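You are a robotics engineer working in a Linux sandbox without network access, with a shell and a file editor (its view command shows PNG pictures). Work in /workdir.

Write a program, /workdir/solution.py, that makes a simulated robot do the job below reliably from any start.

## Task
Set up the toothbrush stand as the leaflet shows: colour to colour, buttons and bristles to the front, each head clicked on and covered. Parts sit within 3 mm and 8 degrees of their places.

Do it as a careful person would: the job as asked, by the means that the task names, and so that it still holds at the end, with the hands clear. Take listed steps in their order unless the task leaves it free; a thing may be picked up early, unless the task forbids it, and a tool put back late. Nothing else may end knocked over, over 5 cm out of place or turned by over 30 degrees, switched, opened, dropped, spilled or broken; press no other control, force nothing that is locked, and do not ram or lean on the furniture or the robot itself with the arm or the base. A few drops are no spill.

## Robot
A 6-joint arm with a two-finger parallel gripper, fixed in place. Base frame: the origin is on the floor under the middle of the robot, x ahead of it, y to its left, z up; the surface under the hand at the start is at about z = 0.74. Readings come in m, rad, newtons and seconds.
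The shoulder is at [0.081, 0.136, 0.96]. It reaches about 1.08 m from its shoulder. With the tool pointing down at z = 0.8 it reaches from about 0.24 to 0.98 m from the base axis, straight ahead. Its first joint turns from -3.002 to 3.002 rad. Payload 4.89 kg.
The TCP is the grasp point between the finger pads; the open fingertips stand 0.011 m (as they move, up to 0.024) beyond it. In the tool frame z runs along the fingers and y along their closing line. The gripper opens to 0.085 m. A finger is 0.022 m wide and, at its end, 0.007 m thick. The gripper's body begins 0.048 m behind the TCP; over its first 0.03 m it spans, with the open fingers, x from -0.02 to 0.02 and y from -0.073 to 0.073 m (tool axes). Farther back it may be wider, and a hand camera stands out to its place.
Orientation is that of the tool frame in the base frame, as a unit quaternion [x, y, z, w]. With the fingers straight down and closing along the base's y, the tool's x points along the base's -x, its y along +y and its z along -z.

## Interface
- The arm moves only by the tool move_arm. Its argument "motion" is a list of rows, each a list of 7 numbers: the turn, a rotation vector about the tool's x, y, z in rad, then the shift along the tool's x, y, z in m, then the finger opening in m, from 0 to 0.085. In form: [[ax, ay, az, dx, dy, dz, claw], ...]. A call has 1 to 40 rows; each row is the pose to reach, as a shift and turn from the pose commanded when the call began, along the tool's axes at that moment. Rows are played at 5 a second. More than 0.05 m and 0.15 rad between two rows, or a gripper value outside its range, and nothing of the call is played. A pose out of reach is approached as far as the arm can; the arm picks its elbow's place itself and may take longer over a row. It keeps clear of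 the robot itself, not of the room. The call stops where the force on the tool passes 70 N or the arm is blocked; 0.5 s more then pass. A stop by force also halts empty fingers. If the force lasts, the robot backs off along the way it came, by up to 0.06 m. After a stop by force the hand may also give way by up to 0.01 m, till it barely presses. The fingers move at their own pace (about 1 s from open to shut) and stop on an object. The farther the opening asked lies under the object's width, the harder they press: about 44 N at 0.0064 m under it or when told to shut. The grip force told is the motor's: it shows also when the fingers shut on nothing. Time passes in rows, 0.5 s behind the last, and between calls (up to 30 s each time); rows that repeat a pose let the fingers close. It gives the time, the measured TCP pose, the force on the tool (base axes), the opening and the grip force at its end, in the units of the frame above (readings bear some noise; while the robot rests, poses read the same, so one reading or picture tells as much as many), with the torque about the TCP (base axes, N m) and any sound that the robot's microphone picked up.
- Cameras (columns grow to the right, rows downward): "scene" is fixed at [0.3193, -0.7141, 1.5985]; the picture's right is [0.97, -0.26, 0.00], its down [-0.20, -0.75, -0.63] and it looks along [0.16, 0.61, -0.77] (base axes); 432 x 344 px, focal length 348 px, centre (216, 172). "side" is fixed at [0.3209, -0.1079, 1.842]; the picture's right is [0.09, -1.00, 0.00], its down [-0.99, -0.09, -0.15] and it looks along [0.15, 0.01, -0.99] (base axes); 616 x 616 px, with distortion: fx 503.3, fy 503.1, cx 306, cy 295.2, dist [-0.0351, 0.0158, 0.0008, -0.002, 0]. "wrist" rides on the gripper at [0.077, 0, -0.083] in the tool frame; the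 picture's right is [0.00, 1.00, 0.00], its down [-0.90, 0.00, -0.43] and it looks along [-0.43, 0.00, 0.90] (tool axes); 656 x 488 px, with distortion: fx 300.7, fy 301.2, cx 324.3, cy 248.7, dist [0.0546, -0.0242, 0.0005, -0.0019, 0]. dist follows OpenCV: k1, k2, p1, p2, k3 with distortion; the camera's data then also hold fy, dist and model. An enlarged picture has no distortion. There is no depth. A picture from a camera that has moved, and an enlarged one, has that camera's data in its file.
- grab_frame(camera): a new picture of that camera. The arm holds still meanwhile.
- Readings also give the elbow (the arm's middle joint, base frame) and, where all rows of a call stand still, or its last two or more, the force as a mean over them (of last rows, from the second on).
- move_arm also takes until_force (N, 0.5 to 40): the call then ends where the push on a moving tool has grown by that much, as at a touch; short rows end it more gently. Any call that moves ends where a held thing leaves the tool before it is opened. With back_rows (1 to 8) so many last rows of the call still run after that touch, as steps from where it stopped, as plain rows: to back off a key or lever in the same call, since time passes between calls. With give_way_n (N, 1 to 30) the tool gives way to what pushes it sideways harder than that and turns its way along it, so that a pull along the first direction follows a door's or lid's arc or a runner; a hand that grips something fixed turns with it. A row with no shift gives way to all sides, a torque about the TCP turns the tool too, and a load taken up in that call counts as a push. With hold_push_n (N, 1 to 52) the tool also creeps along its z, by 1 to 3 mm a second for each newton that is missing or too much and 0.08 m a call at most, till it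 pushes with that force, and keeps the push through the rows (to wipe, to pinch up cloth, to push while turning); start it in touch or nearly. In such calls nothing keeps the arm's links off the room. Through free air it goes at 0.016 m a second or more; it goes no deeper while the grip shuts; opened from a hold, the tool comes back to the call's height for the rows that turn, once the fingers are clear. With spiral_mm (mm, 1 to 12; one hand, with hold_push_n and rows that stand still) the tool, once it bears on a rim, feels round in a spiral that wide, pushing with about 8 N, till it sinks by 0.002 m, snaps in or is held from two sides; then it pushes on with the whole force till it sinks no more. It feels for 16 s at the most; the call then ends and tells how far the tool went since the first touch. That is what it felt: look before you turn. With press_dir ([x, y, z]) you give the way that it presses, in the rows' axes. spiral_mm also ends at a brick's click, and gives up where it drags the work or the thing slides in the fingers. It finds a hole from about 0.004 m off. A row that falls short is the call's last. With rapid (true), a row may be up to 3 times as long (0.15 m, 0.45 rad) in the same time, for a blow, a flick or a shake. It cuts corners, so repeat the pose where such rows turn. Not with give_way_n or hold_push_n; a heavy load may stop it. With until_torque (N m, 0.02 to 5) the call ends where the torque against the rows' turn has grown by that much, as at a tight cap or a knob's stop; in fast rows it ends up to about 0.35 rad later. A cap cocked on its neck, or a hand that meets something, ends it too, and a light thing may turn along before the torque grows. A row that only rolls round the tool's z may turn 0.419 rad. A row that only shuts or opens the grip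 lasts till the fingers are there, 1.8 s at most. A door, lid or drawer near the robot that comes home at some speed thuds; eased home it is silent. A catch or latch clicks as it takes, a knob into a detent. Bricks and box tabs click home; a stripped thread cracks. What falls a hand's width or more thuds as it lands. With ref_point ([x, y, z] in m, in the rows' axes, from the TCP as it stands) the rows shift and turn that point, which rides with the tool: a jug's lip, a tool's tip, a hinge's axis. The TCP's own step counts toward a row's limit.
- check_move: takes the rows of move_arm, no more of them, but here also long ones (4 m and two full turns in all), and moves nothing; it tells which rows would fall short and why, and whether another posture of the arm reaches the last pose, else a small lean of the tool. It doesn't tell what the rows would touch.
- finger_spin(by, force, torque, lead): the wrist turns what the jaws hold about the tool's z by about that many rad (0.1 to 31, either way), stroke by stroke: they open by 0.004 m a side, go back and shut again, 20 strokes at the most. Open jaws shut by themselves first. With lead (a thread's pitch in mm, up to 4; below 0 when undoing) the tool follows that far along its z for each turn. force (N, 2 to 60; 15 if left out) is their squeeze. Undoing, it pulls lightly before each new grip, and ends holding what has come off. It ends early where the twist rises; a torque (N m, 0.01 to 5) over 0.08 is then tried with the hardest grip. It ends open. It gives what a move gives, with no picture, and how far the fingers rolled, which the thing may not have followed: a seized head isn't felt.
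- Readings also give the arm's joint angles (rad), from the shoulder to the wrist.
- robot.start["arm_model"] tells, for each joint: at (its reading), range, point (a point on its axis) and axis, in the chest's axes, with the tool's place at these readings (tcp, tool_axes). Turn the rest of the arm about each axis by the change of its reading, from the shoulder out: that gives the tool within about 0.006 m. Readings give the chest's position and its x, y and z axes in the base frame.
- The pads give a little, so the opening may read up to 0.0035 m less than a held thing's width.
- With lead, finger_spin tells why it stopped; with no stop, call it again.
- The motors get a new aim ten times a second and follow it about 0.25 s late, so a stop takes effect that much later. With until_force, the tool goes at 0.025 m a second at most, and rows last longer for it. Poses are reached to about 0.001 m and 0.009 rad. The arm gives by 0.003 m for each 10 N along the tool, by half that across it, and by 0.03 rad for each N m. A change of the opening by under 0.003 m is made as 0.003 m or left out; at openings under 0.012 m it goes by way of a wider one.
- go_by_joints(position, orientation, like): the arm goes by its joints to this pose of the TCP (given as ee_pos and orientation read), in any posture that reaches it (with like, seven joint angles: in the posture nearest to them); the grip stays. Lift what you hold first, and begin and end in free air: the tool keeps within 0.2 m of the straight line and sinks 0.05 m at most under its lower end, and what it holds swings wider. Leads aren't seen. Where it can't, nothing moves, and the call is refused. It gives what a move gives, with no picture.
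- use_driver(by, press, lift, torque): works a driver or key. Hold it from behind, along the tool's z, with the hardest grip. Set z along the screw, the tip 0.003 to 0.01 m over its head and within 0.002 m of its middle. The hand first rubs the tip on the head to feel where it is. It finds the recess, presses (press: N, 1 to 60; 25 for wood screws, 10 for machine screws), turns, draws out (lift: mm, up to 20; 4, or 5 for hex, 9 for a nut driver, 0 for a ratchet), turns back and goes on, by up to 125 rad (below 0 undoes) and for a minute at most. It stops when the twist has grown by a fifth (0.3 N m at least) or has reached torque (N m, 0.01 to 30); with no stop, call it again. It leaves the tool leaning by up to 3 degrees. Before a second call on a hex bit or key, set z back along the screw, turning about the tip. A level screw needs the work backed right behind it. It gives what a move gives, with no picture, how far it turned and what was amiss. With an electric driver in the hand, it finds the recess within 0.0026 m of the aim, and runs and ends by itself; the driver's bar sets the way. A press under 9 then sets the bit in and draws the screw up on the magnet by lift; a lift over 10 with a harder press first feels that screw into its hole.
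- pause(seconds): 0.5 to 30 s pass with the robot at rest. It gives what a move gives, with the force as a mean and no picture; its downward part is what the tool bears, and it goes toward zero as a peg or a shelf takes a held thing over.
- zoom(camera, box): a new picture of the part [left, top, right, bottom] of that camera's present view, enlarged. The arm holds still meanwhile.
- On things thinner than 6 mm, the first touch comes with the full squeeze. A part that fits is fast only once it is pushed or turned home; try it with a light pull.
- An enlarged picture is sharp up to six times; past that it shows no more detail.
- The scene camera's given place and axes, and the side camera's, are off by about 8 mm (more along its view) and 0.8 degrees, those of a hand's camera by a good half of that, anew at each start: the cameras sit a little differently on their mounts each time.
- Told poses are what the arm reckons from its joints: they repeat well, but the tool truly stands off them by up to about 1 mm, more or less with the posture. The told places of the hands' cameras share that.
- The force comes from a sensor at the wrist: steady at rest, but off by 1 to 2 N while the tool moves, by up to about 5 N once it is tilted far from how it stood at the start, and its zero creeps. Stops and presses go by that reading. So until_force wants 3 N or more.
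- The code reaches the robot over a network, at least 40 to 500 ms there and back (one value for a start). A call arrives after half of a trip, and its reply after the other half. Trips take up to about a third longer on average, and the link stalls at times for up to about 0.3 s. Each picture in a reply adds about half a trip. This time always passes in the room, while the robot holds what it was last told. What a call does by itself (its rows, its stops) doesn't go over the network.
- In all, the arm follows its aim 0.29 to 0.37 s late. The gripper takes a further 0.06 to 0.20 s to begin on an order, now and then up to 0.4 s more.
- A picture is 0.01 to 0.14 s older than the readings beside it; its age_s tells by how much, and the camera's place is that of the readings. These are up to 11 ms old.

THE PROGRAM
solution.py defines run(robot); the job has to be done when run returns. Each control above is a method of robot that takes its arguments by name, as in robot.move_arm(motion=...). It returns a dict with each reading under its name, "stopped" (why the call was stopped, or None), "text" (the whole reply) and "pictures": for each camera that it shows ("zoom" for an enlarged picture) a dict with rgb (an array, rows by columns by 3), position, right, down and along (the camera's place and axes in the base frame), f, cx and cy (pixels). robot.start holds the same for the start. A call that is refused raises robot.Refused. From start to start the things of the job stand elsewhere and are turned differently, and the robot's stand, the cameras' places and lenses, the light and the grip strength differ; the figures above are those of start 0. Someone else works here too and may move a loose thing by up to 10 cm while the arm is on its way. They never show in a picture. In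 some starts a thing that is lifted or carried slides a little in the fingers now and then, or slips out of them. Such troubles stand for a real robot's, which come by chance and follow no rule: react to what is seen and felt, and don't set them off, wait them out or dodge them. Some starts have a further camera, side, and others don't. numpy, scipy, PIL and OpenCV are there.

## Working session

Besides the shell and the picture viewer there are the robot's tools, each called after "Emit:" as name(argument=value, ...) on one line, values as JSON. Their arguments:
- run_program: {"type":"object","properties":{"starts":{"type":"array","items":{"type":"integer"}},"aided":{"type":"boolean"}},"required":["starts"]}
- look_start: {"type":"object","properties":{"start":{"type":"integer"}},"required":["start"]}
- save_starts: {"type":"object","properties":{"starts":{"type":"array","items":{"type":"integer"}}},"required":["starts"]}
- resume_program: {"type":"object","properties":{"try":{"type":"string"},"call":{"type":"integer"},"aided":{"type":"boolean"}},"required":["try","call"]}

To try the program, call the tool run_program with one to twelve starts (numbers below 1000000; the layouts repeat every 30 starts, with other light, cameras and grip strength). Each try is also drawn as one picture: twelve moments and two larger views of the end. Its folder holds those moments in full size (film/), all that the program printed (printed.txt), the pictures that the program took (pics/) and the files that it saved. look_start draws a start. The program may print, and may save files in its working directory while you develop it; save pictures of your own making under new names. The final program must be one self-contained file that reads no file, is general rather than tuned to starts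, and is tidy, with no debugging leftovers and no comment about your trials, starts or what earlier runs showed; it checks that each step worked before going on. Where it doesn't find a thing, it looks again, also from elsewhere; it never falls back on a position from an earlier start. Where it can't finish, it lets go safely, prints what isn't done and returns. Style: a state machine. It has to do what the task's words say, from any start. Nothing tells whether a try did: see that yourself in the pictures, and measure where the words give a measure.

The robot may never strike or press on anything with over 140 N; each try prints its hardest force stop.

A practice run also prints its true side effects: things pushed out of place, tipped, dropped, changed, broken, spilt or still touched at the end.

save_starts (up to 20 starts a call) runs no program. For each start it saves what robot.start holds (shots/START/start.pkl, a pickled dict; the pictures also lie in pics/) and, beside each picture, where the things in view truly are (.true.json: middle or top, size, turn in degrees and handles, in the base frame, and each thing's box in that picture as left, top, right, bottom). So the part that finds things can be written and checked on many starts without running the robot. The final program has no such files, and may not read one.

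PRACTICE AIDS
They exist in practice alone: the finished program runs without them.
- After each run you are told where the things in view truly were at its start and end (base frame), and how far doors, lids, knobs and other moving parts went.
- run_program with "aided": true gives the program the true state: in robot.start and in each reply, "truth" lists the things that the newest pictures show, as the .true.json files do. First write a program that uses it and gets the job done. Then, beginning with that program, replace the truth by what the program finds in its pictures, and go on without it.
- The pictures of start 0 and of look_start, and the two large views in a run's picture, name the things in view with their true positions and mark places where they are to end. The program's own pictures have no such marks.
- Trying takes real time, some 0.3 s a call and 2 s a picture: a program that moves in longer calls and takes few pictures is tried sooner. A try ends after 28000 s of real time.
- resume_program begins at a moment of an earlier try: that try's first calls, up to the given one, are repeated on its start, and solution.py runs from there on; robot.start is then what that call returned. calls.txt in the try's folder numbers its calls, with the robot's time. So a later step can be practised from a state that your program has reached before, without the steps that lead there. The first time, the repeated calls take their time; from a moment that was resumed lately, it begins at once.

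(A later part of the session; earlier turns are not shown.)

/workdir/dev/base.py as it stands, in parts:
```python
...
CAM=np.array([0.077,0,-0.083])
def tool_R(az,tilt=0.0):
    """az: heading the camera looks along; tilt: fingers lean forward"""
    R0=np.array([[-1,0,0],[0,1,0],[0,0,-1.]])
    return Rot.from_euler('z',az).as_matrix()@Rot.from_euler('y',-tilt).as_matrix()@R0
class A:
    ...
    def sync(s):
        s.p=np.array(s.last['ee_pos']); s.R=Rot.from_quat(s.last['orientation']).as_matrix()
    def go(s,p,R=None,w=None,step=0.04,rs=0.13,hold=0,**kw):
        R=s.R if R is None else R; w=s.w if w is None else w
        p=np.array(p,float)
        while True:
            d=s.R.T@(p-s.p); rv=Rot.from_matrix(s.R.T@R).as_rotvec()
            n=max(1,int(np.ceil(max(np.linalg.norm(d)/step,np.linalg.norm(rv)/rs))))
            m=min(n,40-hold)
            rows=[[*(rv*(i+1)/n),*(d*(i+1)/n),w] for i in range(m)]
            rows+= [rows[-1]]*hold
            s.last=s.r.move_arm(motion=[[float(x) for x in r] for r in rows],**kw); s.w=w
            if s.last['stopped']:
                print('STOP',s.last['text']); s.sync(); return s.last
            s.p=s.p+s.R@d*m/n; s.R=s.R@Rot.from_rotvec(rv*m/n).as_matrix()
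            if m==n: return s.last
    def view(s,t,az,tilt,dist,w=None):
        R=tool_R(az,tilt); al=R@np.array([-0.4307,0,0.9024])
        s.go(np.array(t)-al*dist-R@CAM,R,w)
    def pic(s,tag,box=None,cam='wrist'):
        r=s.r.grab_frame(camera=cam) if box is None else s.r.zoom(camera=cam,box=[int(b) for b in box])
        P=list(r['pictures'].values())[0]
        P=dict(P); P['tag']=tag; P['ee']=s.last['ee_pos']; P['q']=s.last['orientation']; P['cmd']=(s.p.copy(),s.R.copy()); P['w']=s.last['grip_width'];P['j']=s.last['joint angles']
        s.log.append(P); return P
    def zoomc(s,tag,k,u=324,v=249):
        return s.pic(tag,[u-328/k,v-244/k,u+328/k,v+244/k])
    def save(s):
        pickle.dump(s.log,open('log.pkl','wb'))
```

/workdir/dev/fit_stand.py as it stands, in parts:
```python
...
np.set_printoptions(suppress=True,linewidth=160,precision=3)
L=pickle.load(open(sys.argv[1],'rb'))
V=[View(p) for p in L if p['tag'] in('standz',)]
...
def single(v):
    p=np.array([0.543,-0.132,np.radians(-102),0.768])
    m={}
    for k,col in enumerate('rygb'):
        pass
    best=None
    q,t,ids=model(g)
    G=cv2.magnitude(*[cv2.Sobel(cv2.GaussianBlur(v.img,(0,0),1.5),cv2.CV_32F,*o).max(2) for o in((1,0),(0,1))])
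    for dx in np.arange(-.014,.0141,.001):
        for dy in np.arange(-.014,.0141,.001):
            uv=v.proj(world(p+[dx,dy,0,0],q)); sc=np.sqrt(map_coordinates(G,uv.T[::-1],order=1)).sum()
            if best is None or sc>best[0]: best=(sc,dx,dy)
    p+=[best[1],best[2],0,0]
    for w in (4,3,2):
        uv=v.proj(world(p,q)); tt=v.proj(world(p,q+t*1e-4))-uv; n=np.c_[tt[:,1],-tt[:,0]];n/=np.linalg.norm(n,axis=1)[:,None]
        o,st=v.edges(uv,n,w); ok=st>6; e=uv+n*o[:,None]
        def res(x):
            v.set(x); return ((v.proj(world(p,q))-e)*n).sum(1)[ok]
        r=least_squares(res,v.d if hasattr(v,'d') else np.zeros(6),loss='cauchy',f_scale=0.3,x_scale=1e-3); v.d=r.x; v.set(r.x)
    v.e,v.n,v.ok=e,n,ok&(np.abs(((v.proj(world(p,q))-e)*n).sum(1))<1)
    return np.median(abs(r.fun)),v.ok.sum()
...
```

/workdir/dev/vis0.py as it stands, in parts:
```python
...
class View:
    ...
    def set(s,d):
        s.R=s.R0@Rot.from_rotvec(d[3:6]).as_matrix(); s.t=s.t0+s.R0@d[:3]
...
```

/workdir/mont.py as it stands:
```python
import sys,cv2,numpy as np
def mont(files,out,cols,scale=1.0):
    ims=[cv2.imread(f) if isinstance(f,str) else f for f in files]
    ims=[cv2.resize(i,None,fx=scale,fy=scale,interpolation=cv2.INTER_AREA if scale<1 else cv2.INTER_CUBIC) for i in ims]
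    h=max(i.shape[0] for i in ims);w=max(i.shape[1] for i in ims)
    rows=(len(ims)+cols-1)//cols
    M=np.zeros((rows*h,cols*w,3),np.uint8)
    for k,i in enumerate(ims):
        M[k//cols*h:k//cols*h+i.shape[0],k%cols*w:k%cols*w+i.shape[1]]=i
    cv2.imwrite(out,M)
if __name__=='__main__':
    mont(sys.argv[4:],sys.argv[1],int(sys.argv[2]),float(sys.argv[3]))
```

View /tmp/m.png

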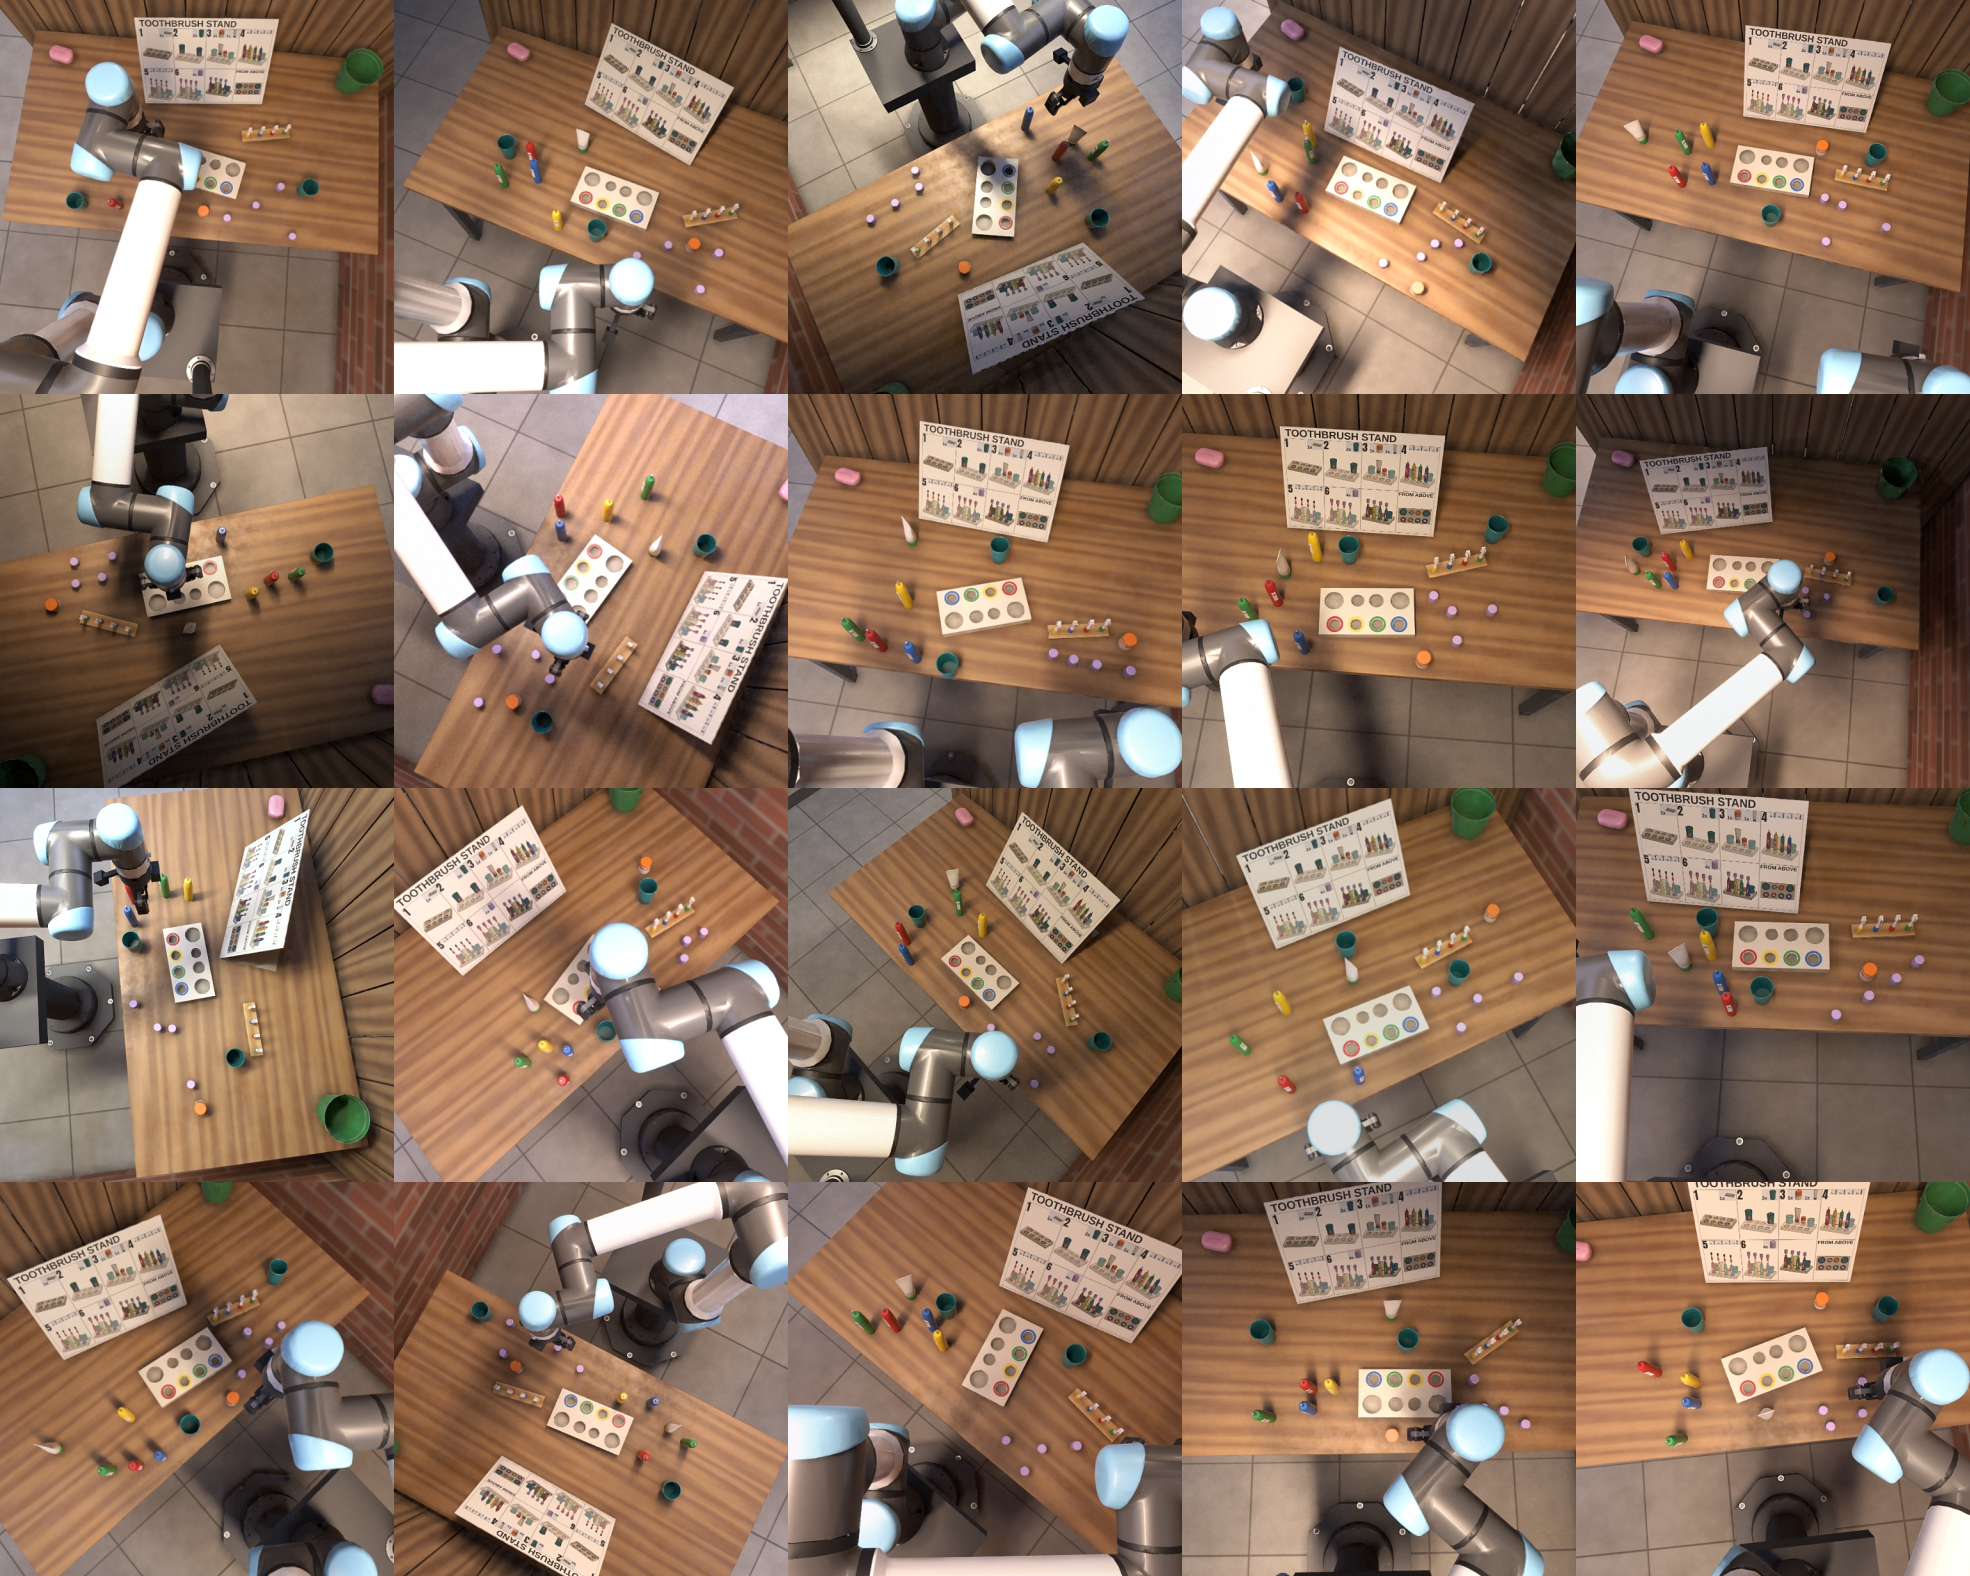

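```bash
cd /workdir; python3 - <<'E'
s=open('dev/base.py').read()
s=s.replace("            if m==n: return s.last","            if np.linalg.norm(s.p-s.last['ee_pos'])>0.004:\n                print('SHORT',p,s.last['text']); s.sync(); return s.last\n            if m==n: return s.last")
open('dev/base.py','w').write(s)
E
cat dev/base.py > solution.py; cat >> solution.py <<'E'
def proj(P,X):
    q=np.array([P['right'],P['down'],P['along']])@(np.array(X)-P['position']); return P['f']*q[0]/q[2]+P['cx'],P['f']*q[1]/q[2]+P['cy']
def run(robot):
    a=A(robot); d=np.radians
    S=[0.631,-0.005,0.768]
    a.go([0.55,0,1.05])
    for az,tl,ds in ((15,0,0.30),(100,0,0.3),(-75,0,0.3),(15,20,0.36),(-150,-15,0.3),(15,-25,0.3)):
        a.view(S,d(az),d(tl),ds); a.zoomc('standz',2); a.pic('stand')
    T=robot.start['truth']
    print([(t['name'],t['centre'],t['yaw']) for t in T])
    def c(n,k=0): return np.array([t for t in T if n in t['name']][k]['centre'])
    for n,k,views in (('red toothbrush',0,((8,35,0.27,2.2),(-30,30,.27,2.2),(60,25,.27,2.2))),('tube',0,((0,35,0.25,2.5),(80,30,0.27,2.5),(-45,30,0.27,2.5))),('floss',0,((0,35,0.3,6),(0,0,.22,5))),('cup',0,((0,35,0.3,3.5),(0,-20,.25,3.5)))):
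        for az,tl,ds,z in views:
            a.go([a.p[0],a.p[1],1.06]); R=tool_R(d(az),d(tl)); al=R@np.array([-0.4307,0,0.9024]); p=c(n,k)-al*ds-R@CAM
            a.go([p[0],p[1],1.06],R)
            a.go(p+[0,0,max(0,0.92-p[2])],R)
            P=a.pic('w'); a.log.pop(); u,v=proj(P,c(n,k)); a.zoomc(n,z,u,v)
    a.go([a.p[0],a.p[1],1.06])
    for az,w in ((0,0.085),(90,0.085),(45,0.03),(135,0.03),(0,0.03),(90,0.03)):
        a.go([0.6,0,1.0],tool_R(d(az)),w=w,hold=5)
        for cam in ('scene',):
            P=robot.start['pictures'][cam]; u,v=proj(P,a.p+[0,0,0.08]); k=P['f']*0.17/np.linalg.norm(P['position']-a.p)
            a.pic('hand',[u-k,v-k*.8,u+k,v+k*.8],cam)
    a.pic('scene',cam='scene');a.pic('side',cam='side')
    for w in (0.085,0.06,0.045,0.03,0.015,0.0):
        a.go(a.p,w=w,hold=5); a.pic('fing'); print(a.last['grip_width'],a.last['gripper_force'])
    a.save()
E
```

```text
(no output)
```

Emit:
run_program(starts=[19], aided=true)

```text
start 19: the program ran to its end; ended at 130 s after 96 calls; force stops 0; side effects: none; picture: runs/005_start19/film.png
truly, at the start (base frame, m): toothbrush stand middle [0.631, -0.005, 0.754], turned -75.0 degrees; red toothbrush handle middle [0.646, 0.317, 0.818], turned -81.0 degrees; head cover middle [0.492, -0.13, 0.756], turned -98.0 degrees; yellow toothbrush handle middle [0.606, 0.212, 0.818], turned -108.0 degrees; head cover middle [0.448, -0.145, 0.756], turned -100.0 degrees; green toothbrush handle middle [0.457, 0.259, 0.818], turned -52.0 degrees; head cover middle [0.473, -0.235, 0.756], turned -65.0 degrees; blue toothbrush handle middle [0.546, 0.213, 0.818], turned -82.0 degrees; head cover middle [0.559, -0.247, 0.756], turned 142.0 degrees; rinse cup middle [0.771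, 0.194, 0.779], turned 157.0 degrees; toothpaste tube middle [0.499, 0.023, 0.8], turned -78.0 degrees; floss pot middle [0.799, -0.164, 0.764], turned 54.0 degrees; rinse cup middle [0.75, -0.331, 0.779], turned -94.0 degrees; red brush head middle [0.645, -0.296, 0.786], turned -93.0 degrees; yellow brush head middle [0.65, -0.209, 0.786], turned -93.0 degrees; green brush head middle [0.642, -0.34, 0.786], turned -93.0 degrees
truly, at the end (base frame, m): toothbrush stand middle [0.631, -0.005, 0.754], turned -75.0 degrees; red toothbrush handle middle [0.646, 0.317, 0.818], turned -81.0 degrees; head cover middle [0.492, -0.13, 0.756], turned -98.0 degrees; yellow toothbrush handle middle [0.606, 0.212, 0.818], turned -108.0 degrees; head cover middle [0.448, -0.145, 0.756], turned -100.0 degrees; green toothbrush handle middle [0.457, 0.259, 0.818], turned -52.0 degrees; head cover middle [0.473, -0.235, 0.756], turned -65.0 degrees; blue toothbrush handle middle [0.546, 0.213, 0.818], turned -82.0 degrees; head cover middle [0.559, -0.247, 0.756], turned 142.0 degrees; rinse cup middle [0.771, 0.194, 0.779], turned 157.0 degrees; toothpaste tube middle [0.499, 0.023, 0.8], turned -78.0 degrees; floss pot middle [0.799, -0.164, 0.764], turned 54.0 degrees; rinse cup middle [0.75, -0.331, 0.779], turned -94.0 degrees; red brush head middle [0.645, -0.296, 0.786], turned -93.0 degrees; yellow brush head middle [0.65, -0.209, 0.786], turned -93.0 degrees; green brush head middle [0.642, -0.34, 0.786], turned -93.0 degrees
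[('toothbrush stand', [0.631, -0.005, 0.754], -75.0), ('red toothbrush handle', [0.646, 0.317, 0.818], -81.0), ('head cover', [0.492, -0.13, 0.756], -98.0), ('yellow toothbrush handle', [0.606, 0.212, 0.818], -108.0), ('head cover', [0.448, -0.145, 0.756], -100.0), ('green toothbrush handle', [0.457, 0.259, 0.818], -52.0), ('head cover', [0.473, -0.235, 0.756], -65.0), ('blue toothbrush handle', [0.546, 0.213, 0.818], -82.0), ('head cover', [0.559, -0.247, 0.756], 142.0), ('rinse cup', [0.771, 0.194, 0.779], 157.0), ('toothpaste tube', [0.499, 0.023, 0.8], -78.0), ('floss pot', [0.799, -0.164, 0.764], 54.0), ('rinse cup', [0.75, -0.331, 0.779], -94.0), ('red brush head', [0.645, -0.296, 0.786], -93.0), ('yellow brush head', [0.65, -0.209, 0.786], -93.0), ('green brush head', [0.642, -0.34, 0.786], -93.0)]
SHORT [0.39208051 0.023      0.92      ] clock: 51.4
ee_pos: [0.3916, 0.0232, 0.9568]
orientation: [0.002, 0.954, 0.002, 0.301]
force: [0.2, 0.8, 0.0]
ft_torque: [-0.06, -0.05, -0.06]
grip_width: 0.0851
gripper_force: 0.1
joint angles: [-0.644, -0.826, 0.0, 2.768, 2.452, 1.216, -0.548]
elbow: [-0.185, 0.193, 1.248]
out of reach, approached as far as the arm can: row 4 (row 4: the arm would meet the robot's body; short by 0.037 m and 0.0 rad)
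joints allow a turn about the tool's z of: [0.175, -2.443]
chest position: [-0.0001, 0.0001, 0.96]
chest axes: [[1.0, 0.0, 0.0], [0.0, 1.0, 0.0], [0.0, 0.0, 1.0]]
0.0851 0.1
0.0605 0.1
0.0452 0.1
0.0304 0.0
0.0151 0.1
0.0 33.4
```

```bash
cd /workdir; sed -i 's/0.543,-0.132,np.radians(-102),0.768/*S0/g; s/^L=pickle/S0=[float(sys.argv[2]),float(sys.argv[3]),np.radians(float(sys.argv[4])),0.768]\nL=pickle/; s/np.r_\[\*S0,/np.r_[S0,/' dev/fit_stand.py; python3 dev/fit_stand.py runs/005_start19/log.pkl 0.631 -0.005 -75 | grep -A4 zoom; python3 - <<'E'
import pickle,cv2
from mont import mont
L=pickle.load(open('runs/005_start19/log.pkl','rb'))
print([(i,p['tag']) for i,p in enumerate(L)])
f=lambda ix:[L[i]['rgb'][...,::-1] for i in ix]
mont([i[::-1,::-1] for i in f([12,13,15,16,17,18,19,20,21])],'/tmp/m.png',3,1)
mont(f(range(22,28)),'/tmp/m2.png',3,1.3)
E
```

```text
zoom told stand [630.24  -5.56 767.55] -74.97620748868127 he [0.167 2.755 6.672] [-0.118  0.403 -0.428] g [-83.975 -27.955  28.044  84.062 -36.989  21.986  -0.018] rms mm 0.132
[[ 0.07  0.05  0.04 -0.17 -0.1  -0.11]
 [-0.08 -0.12  0.03 -0.21  0.    0.25]
 [-0.29  0.2   0.66 -1.18 -0.11  0.2 ]
 [ 0.1  -0.16 -0.05  0.22 -0.12  0.1 ]]
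zoom ee stand [630.889  -4.949 768.378] -74.85105620321187 he [0.1   3.319 6.15 ] [-0.062  0.426 -0.55 ] g [-83.954 -27.955  28.027  84.026 -36.99   21.979   0.058] rms mm 0.111
[[ 0.11 -0.07  0.06 -0.13 -0.08  0.01]
 [-0.12 -0.15  0.06  0.05  0.1   0.01]
 [-0.21  0.08  0.66 -0.67 -0.06  0.21]
 [-0.08 -0.03 -0.05  0.23  0.03  0.13]]
[(0, 'standz'), (1, 'stand'), (2, 'standz'), (3, 'stand'), (4, 'standz'), (5, 'stand'), (6, 'standz'), (7, 'stand'), (8, 'standz'), (9, 'stand'), (10, 'standz'), (11, 'stand'), (12, 'red toothbrush'), (13, 'red toothbrush'), (14, 'red toothbrush'), (15, 'tube'), (16, 'tube'), (17, 'tube'), (18, 'floss'), (19, 'floss'), (20, 'cup'), (21, 'cup'), (22, 'hand'), (23, 'hand'), (24, 'hand'), (25, 'hand'), (26, 'hand'), (27, 'hand'), (28, 'scene'), (29, 'side'), (30, 'fing'), (31, 'fing'), (32, 'fing'), (33, 'fing'), (34, 'fing'), (35, 'fing')]
```

View /tmp/m.png

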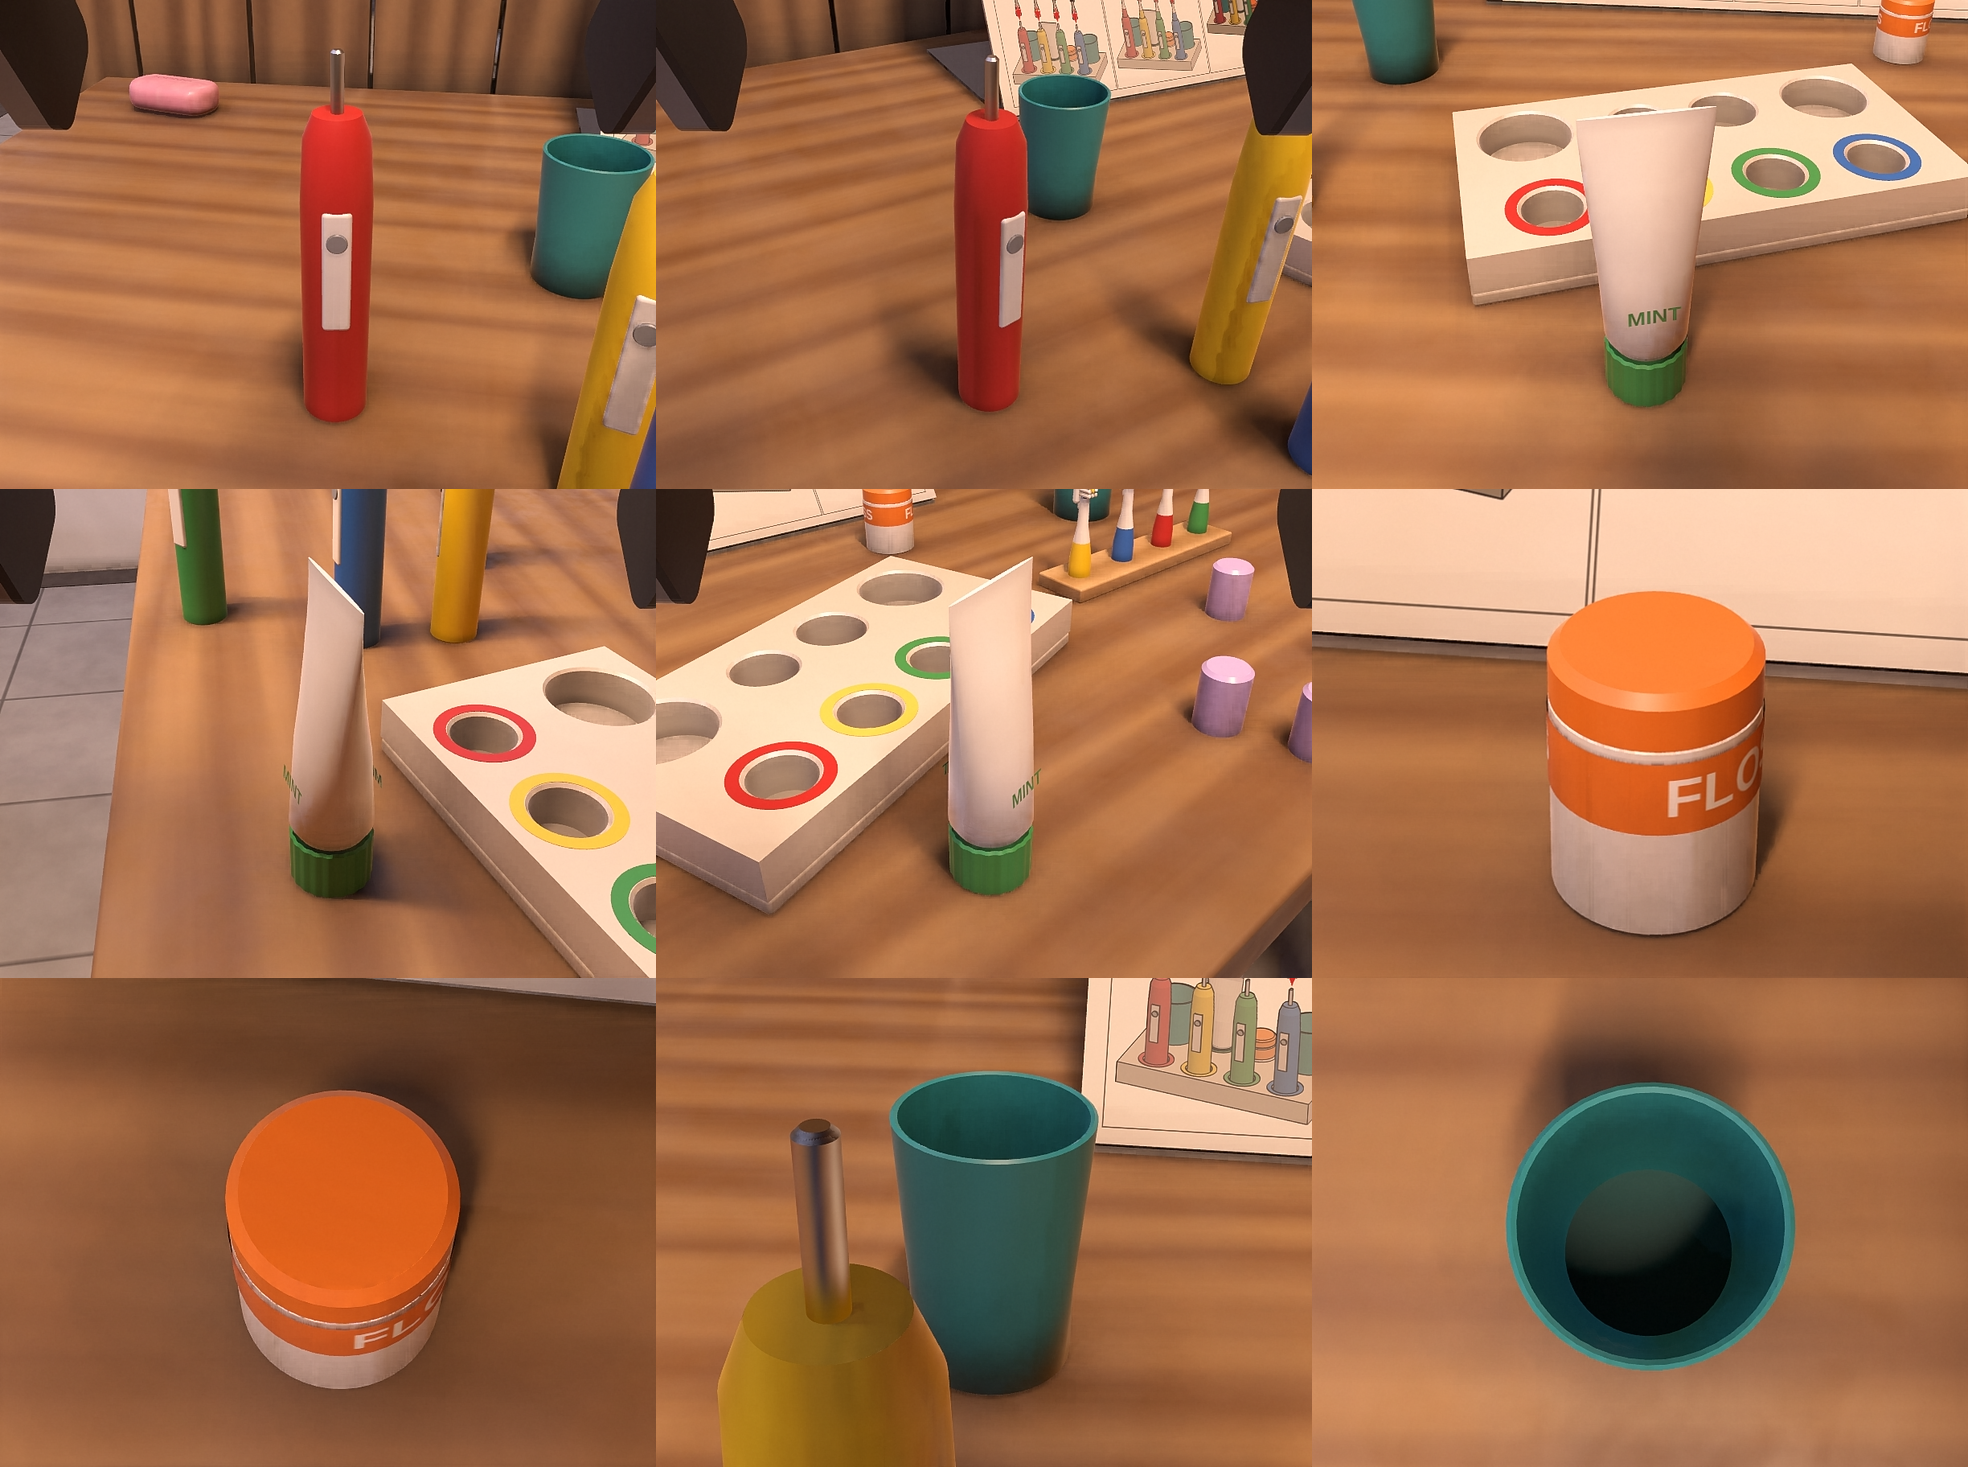

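View /tmp/m2.png

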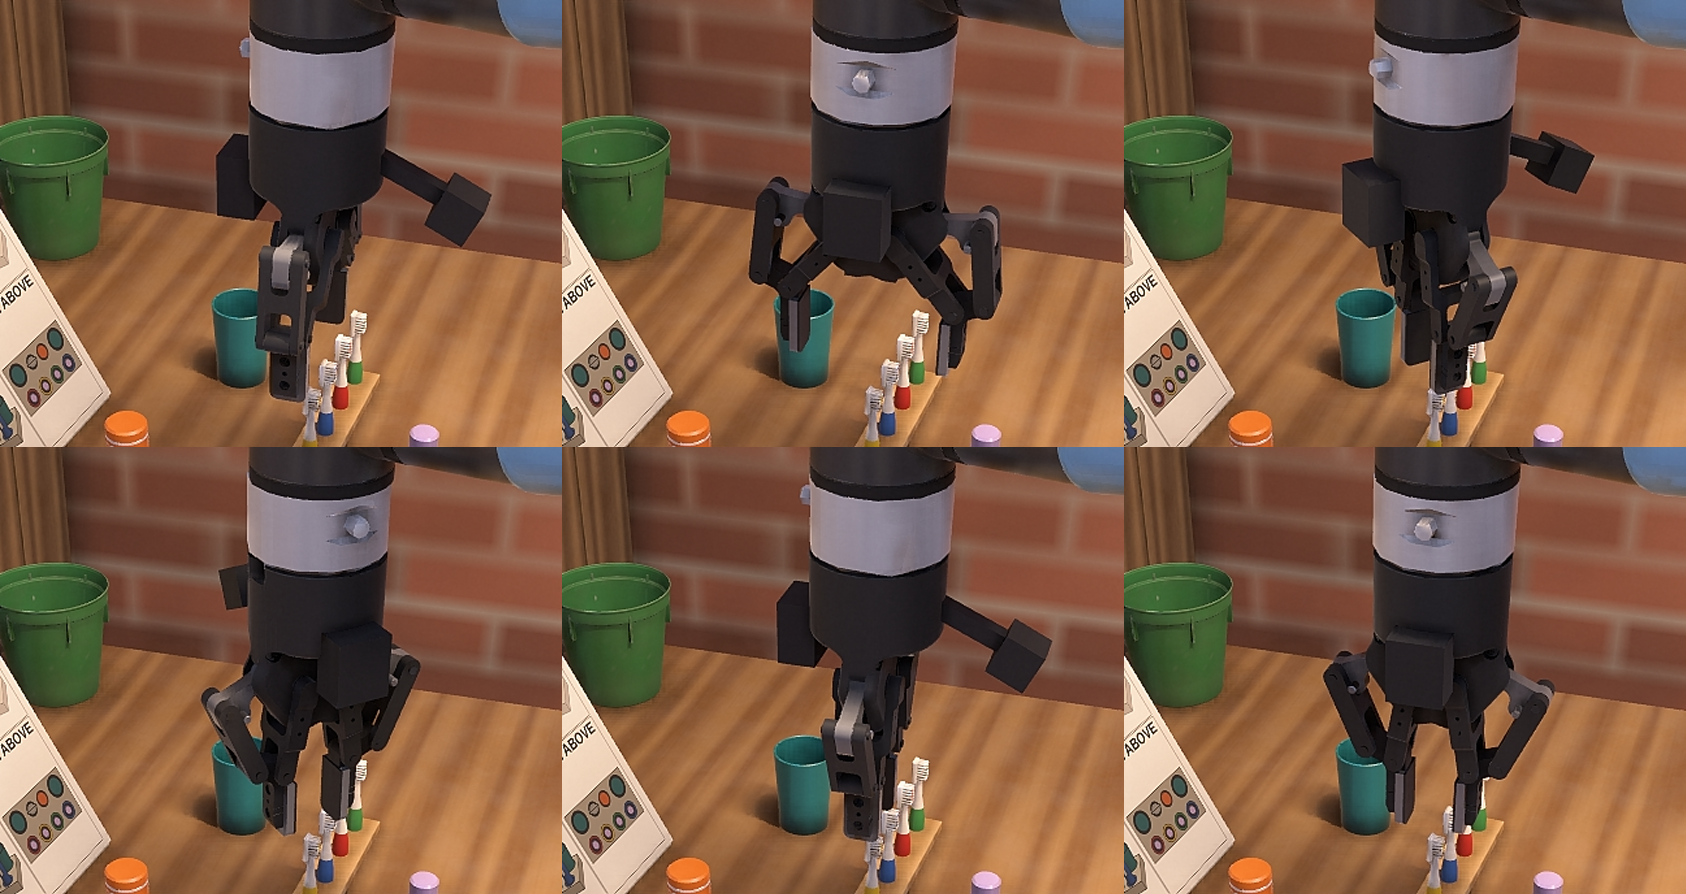

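```bash
cd /workdir; cat > dev/prof.py <<'E'
import sys; sys.path.insert(0,'dev'); sys.path.insert(0,'.')
from vis0 import *; import pickle
from mont import mont
def load(run,he):
    L=pickle.load(open(run+'/log.pkl','rb')); V=[]
    for P in L:
        v=View(P)
        if P['rgb'].shape[1]==656:
            Rt=v.R0@Rot.from_euler('xyz',[-25.52,0,90],degrees=True).as_matrix().T
            v.t0=np.array(P['ee'])+Rt@[.077,0,-.083]; v.set(np.r_[np.array(he[:3])/1000,np.radians(he[3:])])
        V.append(v)
    return V
def vert(v,c,xr,zr,s,u=None,grid=0.01):
    c=np.array(c,float)
    if u is None:
        d=c[:2]-v.t[:2]; d/=np.linalg.norm(d); u=np.array([d[1],-d[0],0])
    X,Z=np.meshgrid(np.arange(xr[0],xr[1],1/s),np.arange(zr[1],zr[0],-1/s))
    P=c+X[...,None]*u+Z[...,None]*[0,0,1]; uv=v.proj(P).astype(np.float32)
    im=cv2.remap(v.rgb,uv[...,0],uv[...,1],cv2.INTER_CUBIC)[...,::-1].copy(); o=im.copy()
    for x in np.arange(np.ceil(xr[0]/grid)*grid,xr[1],grid):
        k=int(round((x-xr[0])*s)); cv2.line(o,(k,0),(k,9999),(255,255,0),1)
    for z in np.arange(np.ceil(zr[0]/grid)*grid,zr[1],grid):
        k=int(round((zr[1]-z)*s)); cv2.line(o,(0,k),(9999,k),(255,255,0),1); cv2.putText(im,'%d'%round(z*1000),(0,k),0,0.4,(255,255,255)); cv2.putText(o,'%d'%round(z*1000),(0,k),0,0.4,(255,255,255))
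    return cv2.addWeighted(im,0.65,o,0.35,0)
V19=lambda:load('runs/005_start19',[0.1,3.319,6.15,-0.062,0.426,-0.55])
V0=lambda:load('runs/004_start0',[2.098,-0.283,3.543,-0.327,0.523,-0.089])
if __name__=='__main__':
    V=V19(); W=V0()
    ims=[vert(V[12],[.646,.317,.7404],(-.025,.025),(-.01,.165),6000),vert(V[15],[.499,.023,.7404],(-.03,.03),(-.01,.165),6000),vert(V[20],[.771,.194,.7404],(-.035,.035),(-.02,.155),6000),
      vert(V[18],[.799,-.164,.7404],(-.025,.025),(-.015,.0725),12000),vert(W[21],[.702,-.354,.7502],(-.015,.015),(-.0075,.08),12000)]
    h=min(i.shape[0] for i in ims); cv2.imwrite('/tmp/m.png',np.hstack([i[:h] for i in ims]))
    ims=[vert(V[22],[.6,0,1.0],(-.11,.11),(-.04,.3),2500,np.array([-1.,0,0]),.02),vert(V[23],[.6,0,1.0],(-.11,.11),(-.04,.3),2500,np.array([-1.,0,0]),.02),vert(V[27],[.6,0,1.0],(-.11,.11),(-.04,.3),2500,np.array([-1.,0,0]),.02)]
    cv2.imwrite('/tmp/m2.png',np.hstack(ims))
E
python3 dev/prof.py
```

```text
(no output)
```

View /tmp/m.png

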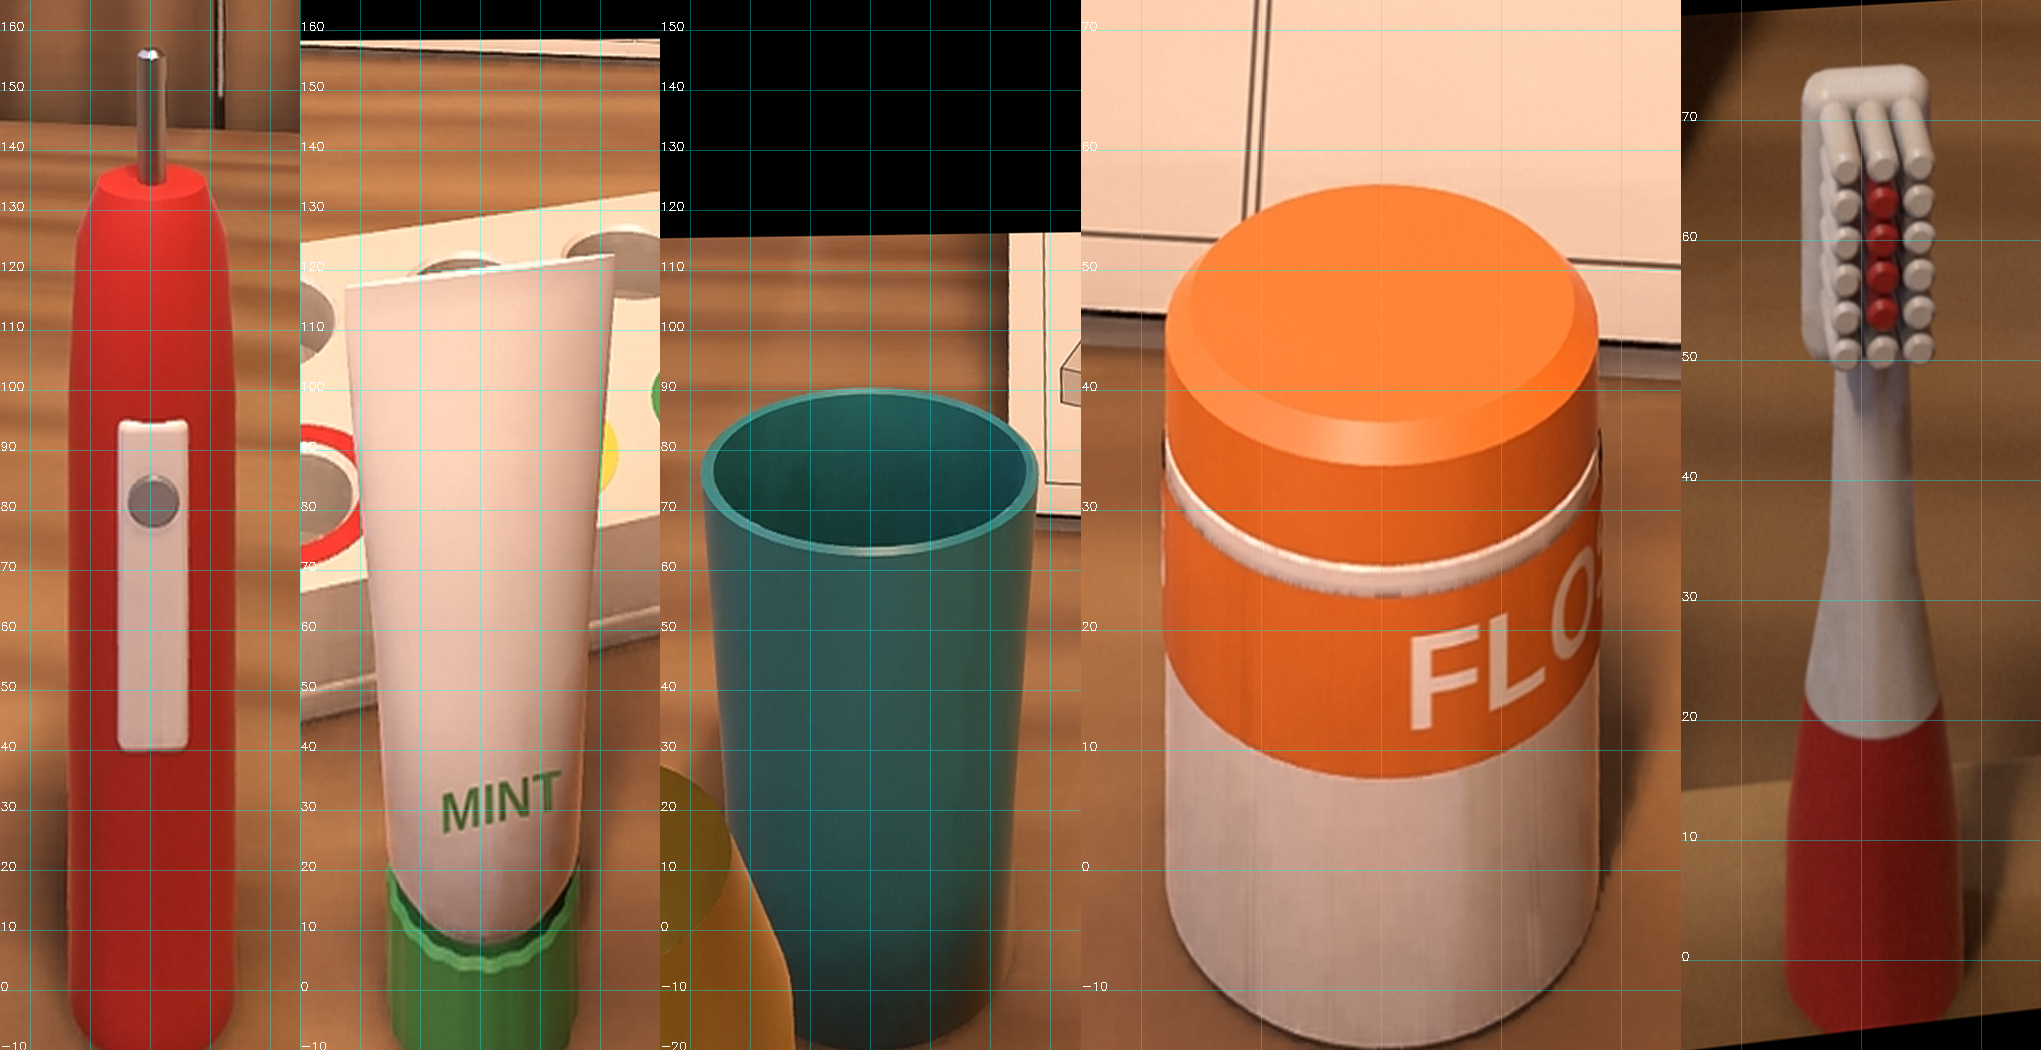

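View /tmp/m2.png

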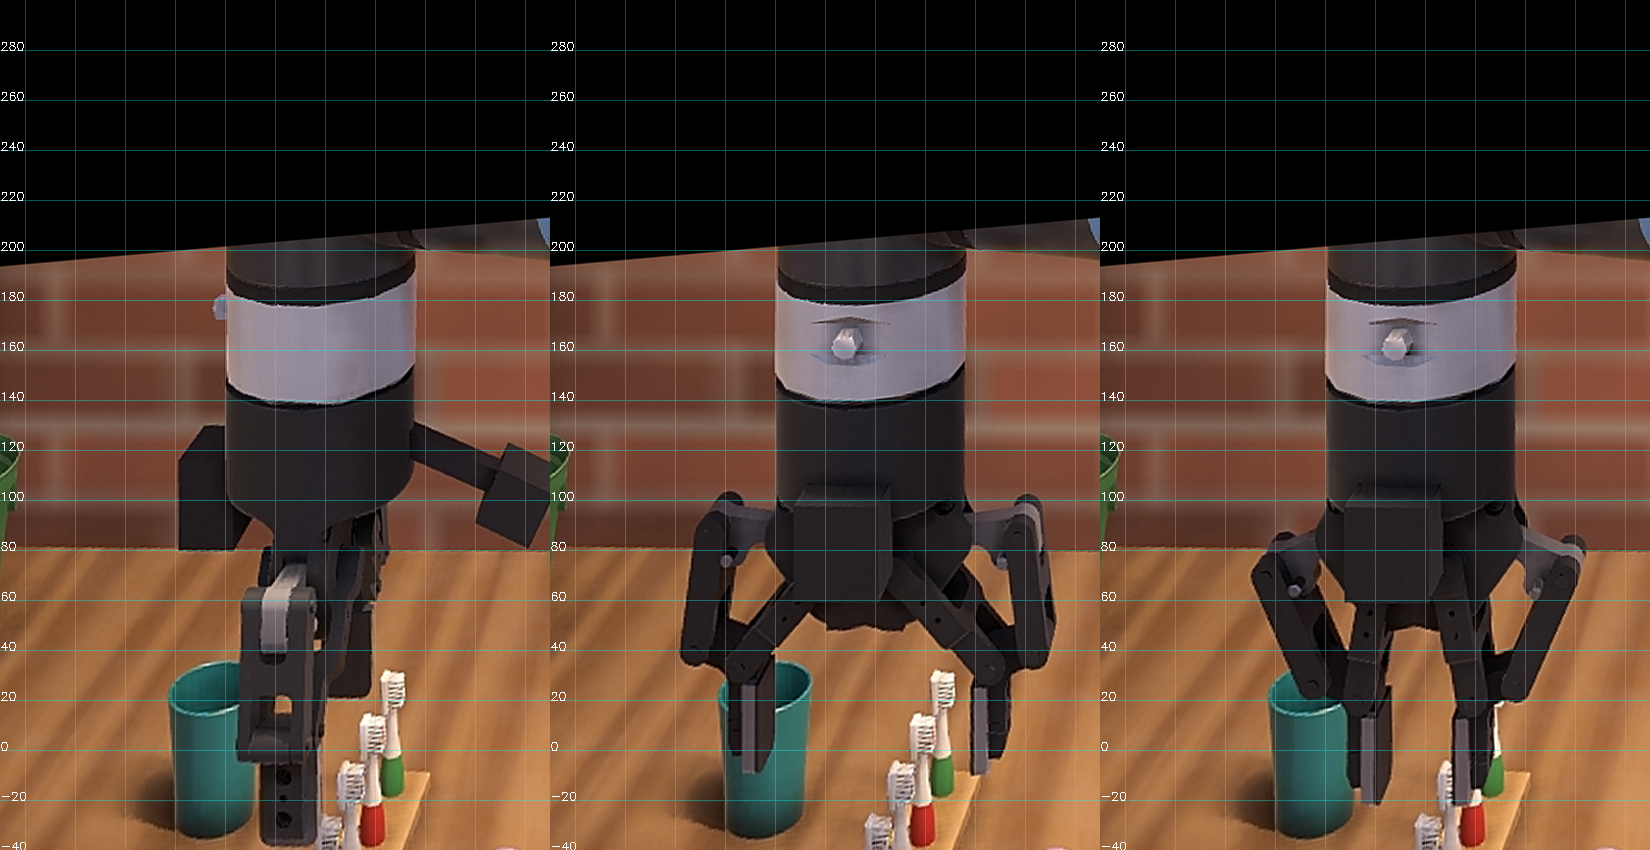

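```bash
cd /workdir; cat dev/base.py > solution.py; cat >> solution.py <<'E'
def run(robot):
    a=A(robot); d=np.radians
    a.go([a.p[0],a.p[1],1.12])
    V=[(0.5,-42),(0.72,-36),(0.72,-8),(0.72,22),(0.5,30),(0.48,-6)]
    for r,t in V:
        a.go([r*np.cos(d(t)),r*np.sin(d(t)),1.12],tool_R(d(t),d(-8))); a.pic('survey')
    a.save()
    # small corrections
    tgt=np.array([0.6,-0.1,1.05])
    a.go(tgt,tool_R(0))
    for i in range(3):
        e=tgt-a.last['ee_pos']; print((e*1000).round(1),end=' '); a.go(a.p+e)
E
```

```text
(no output)
```

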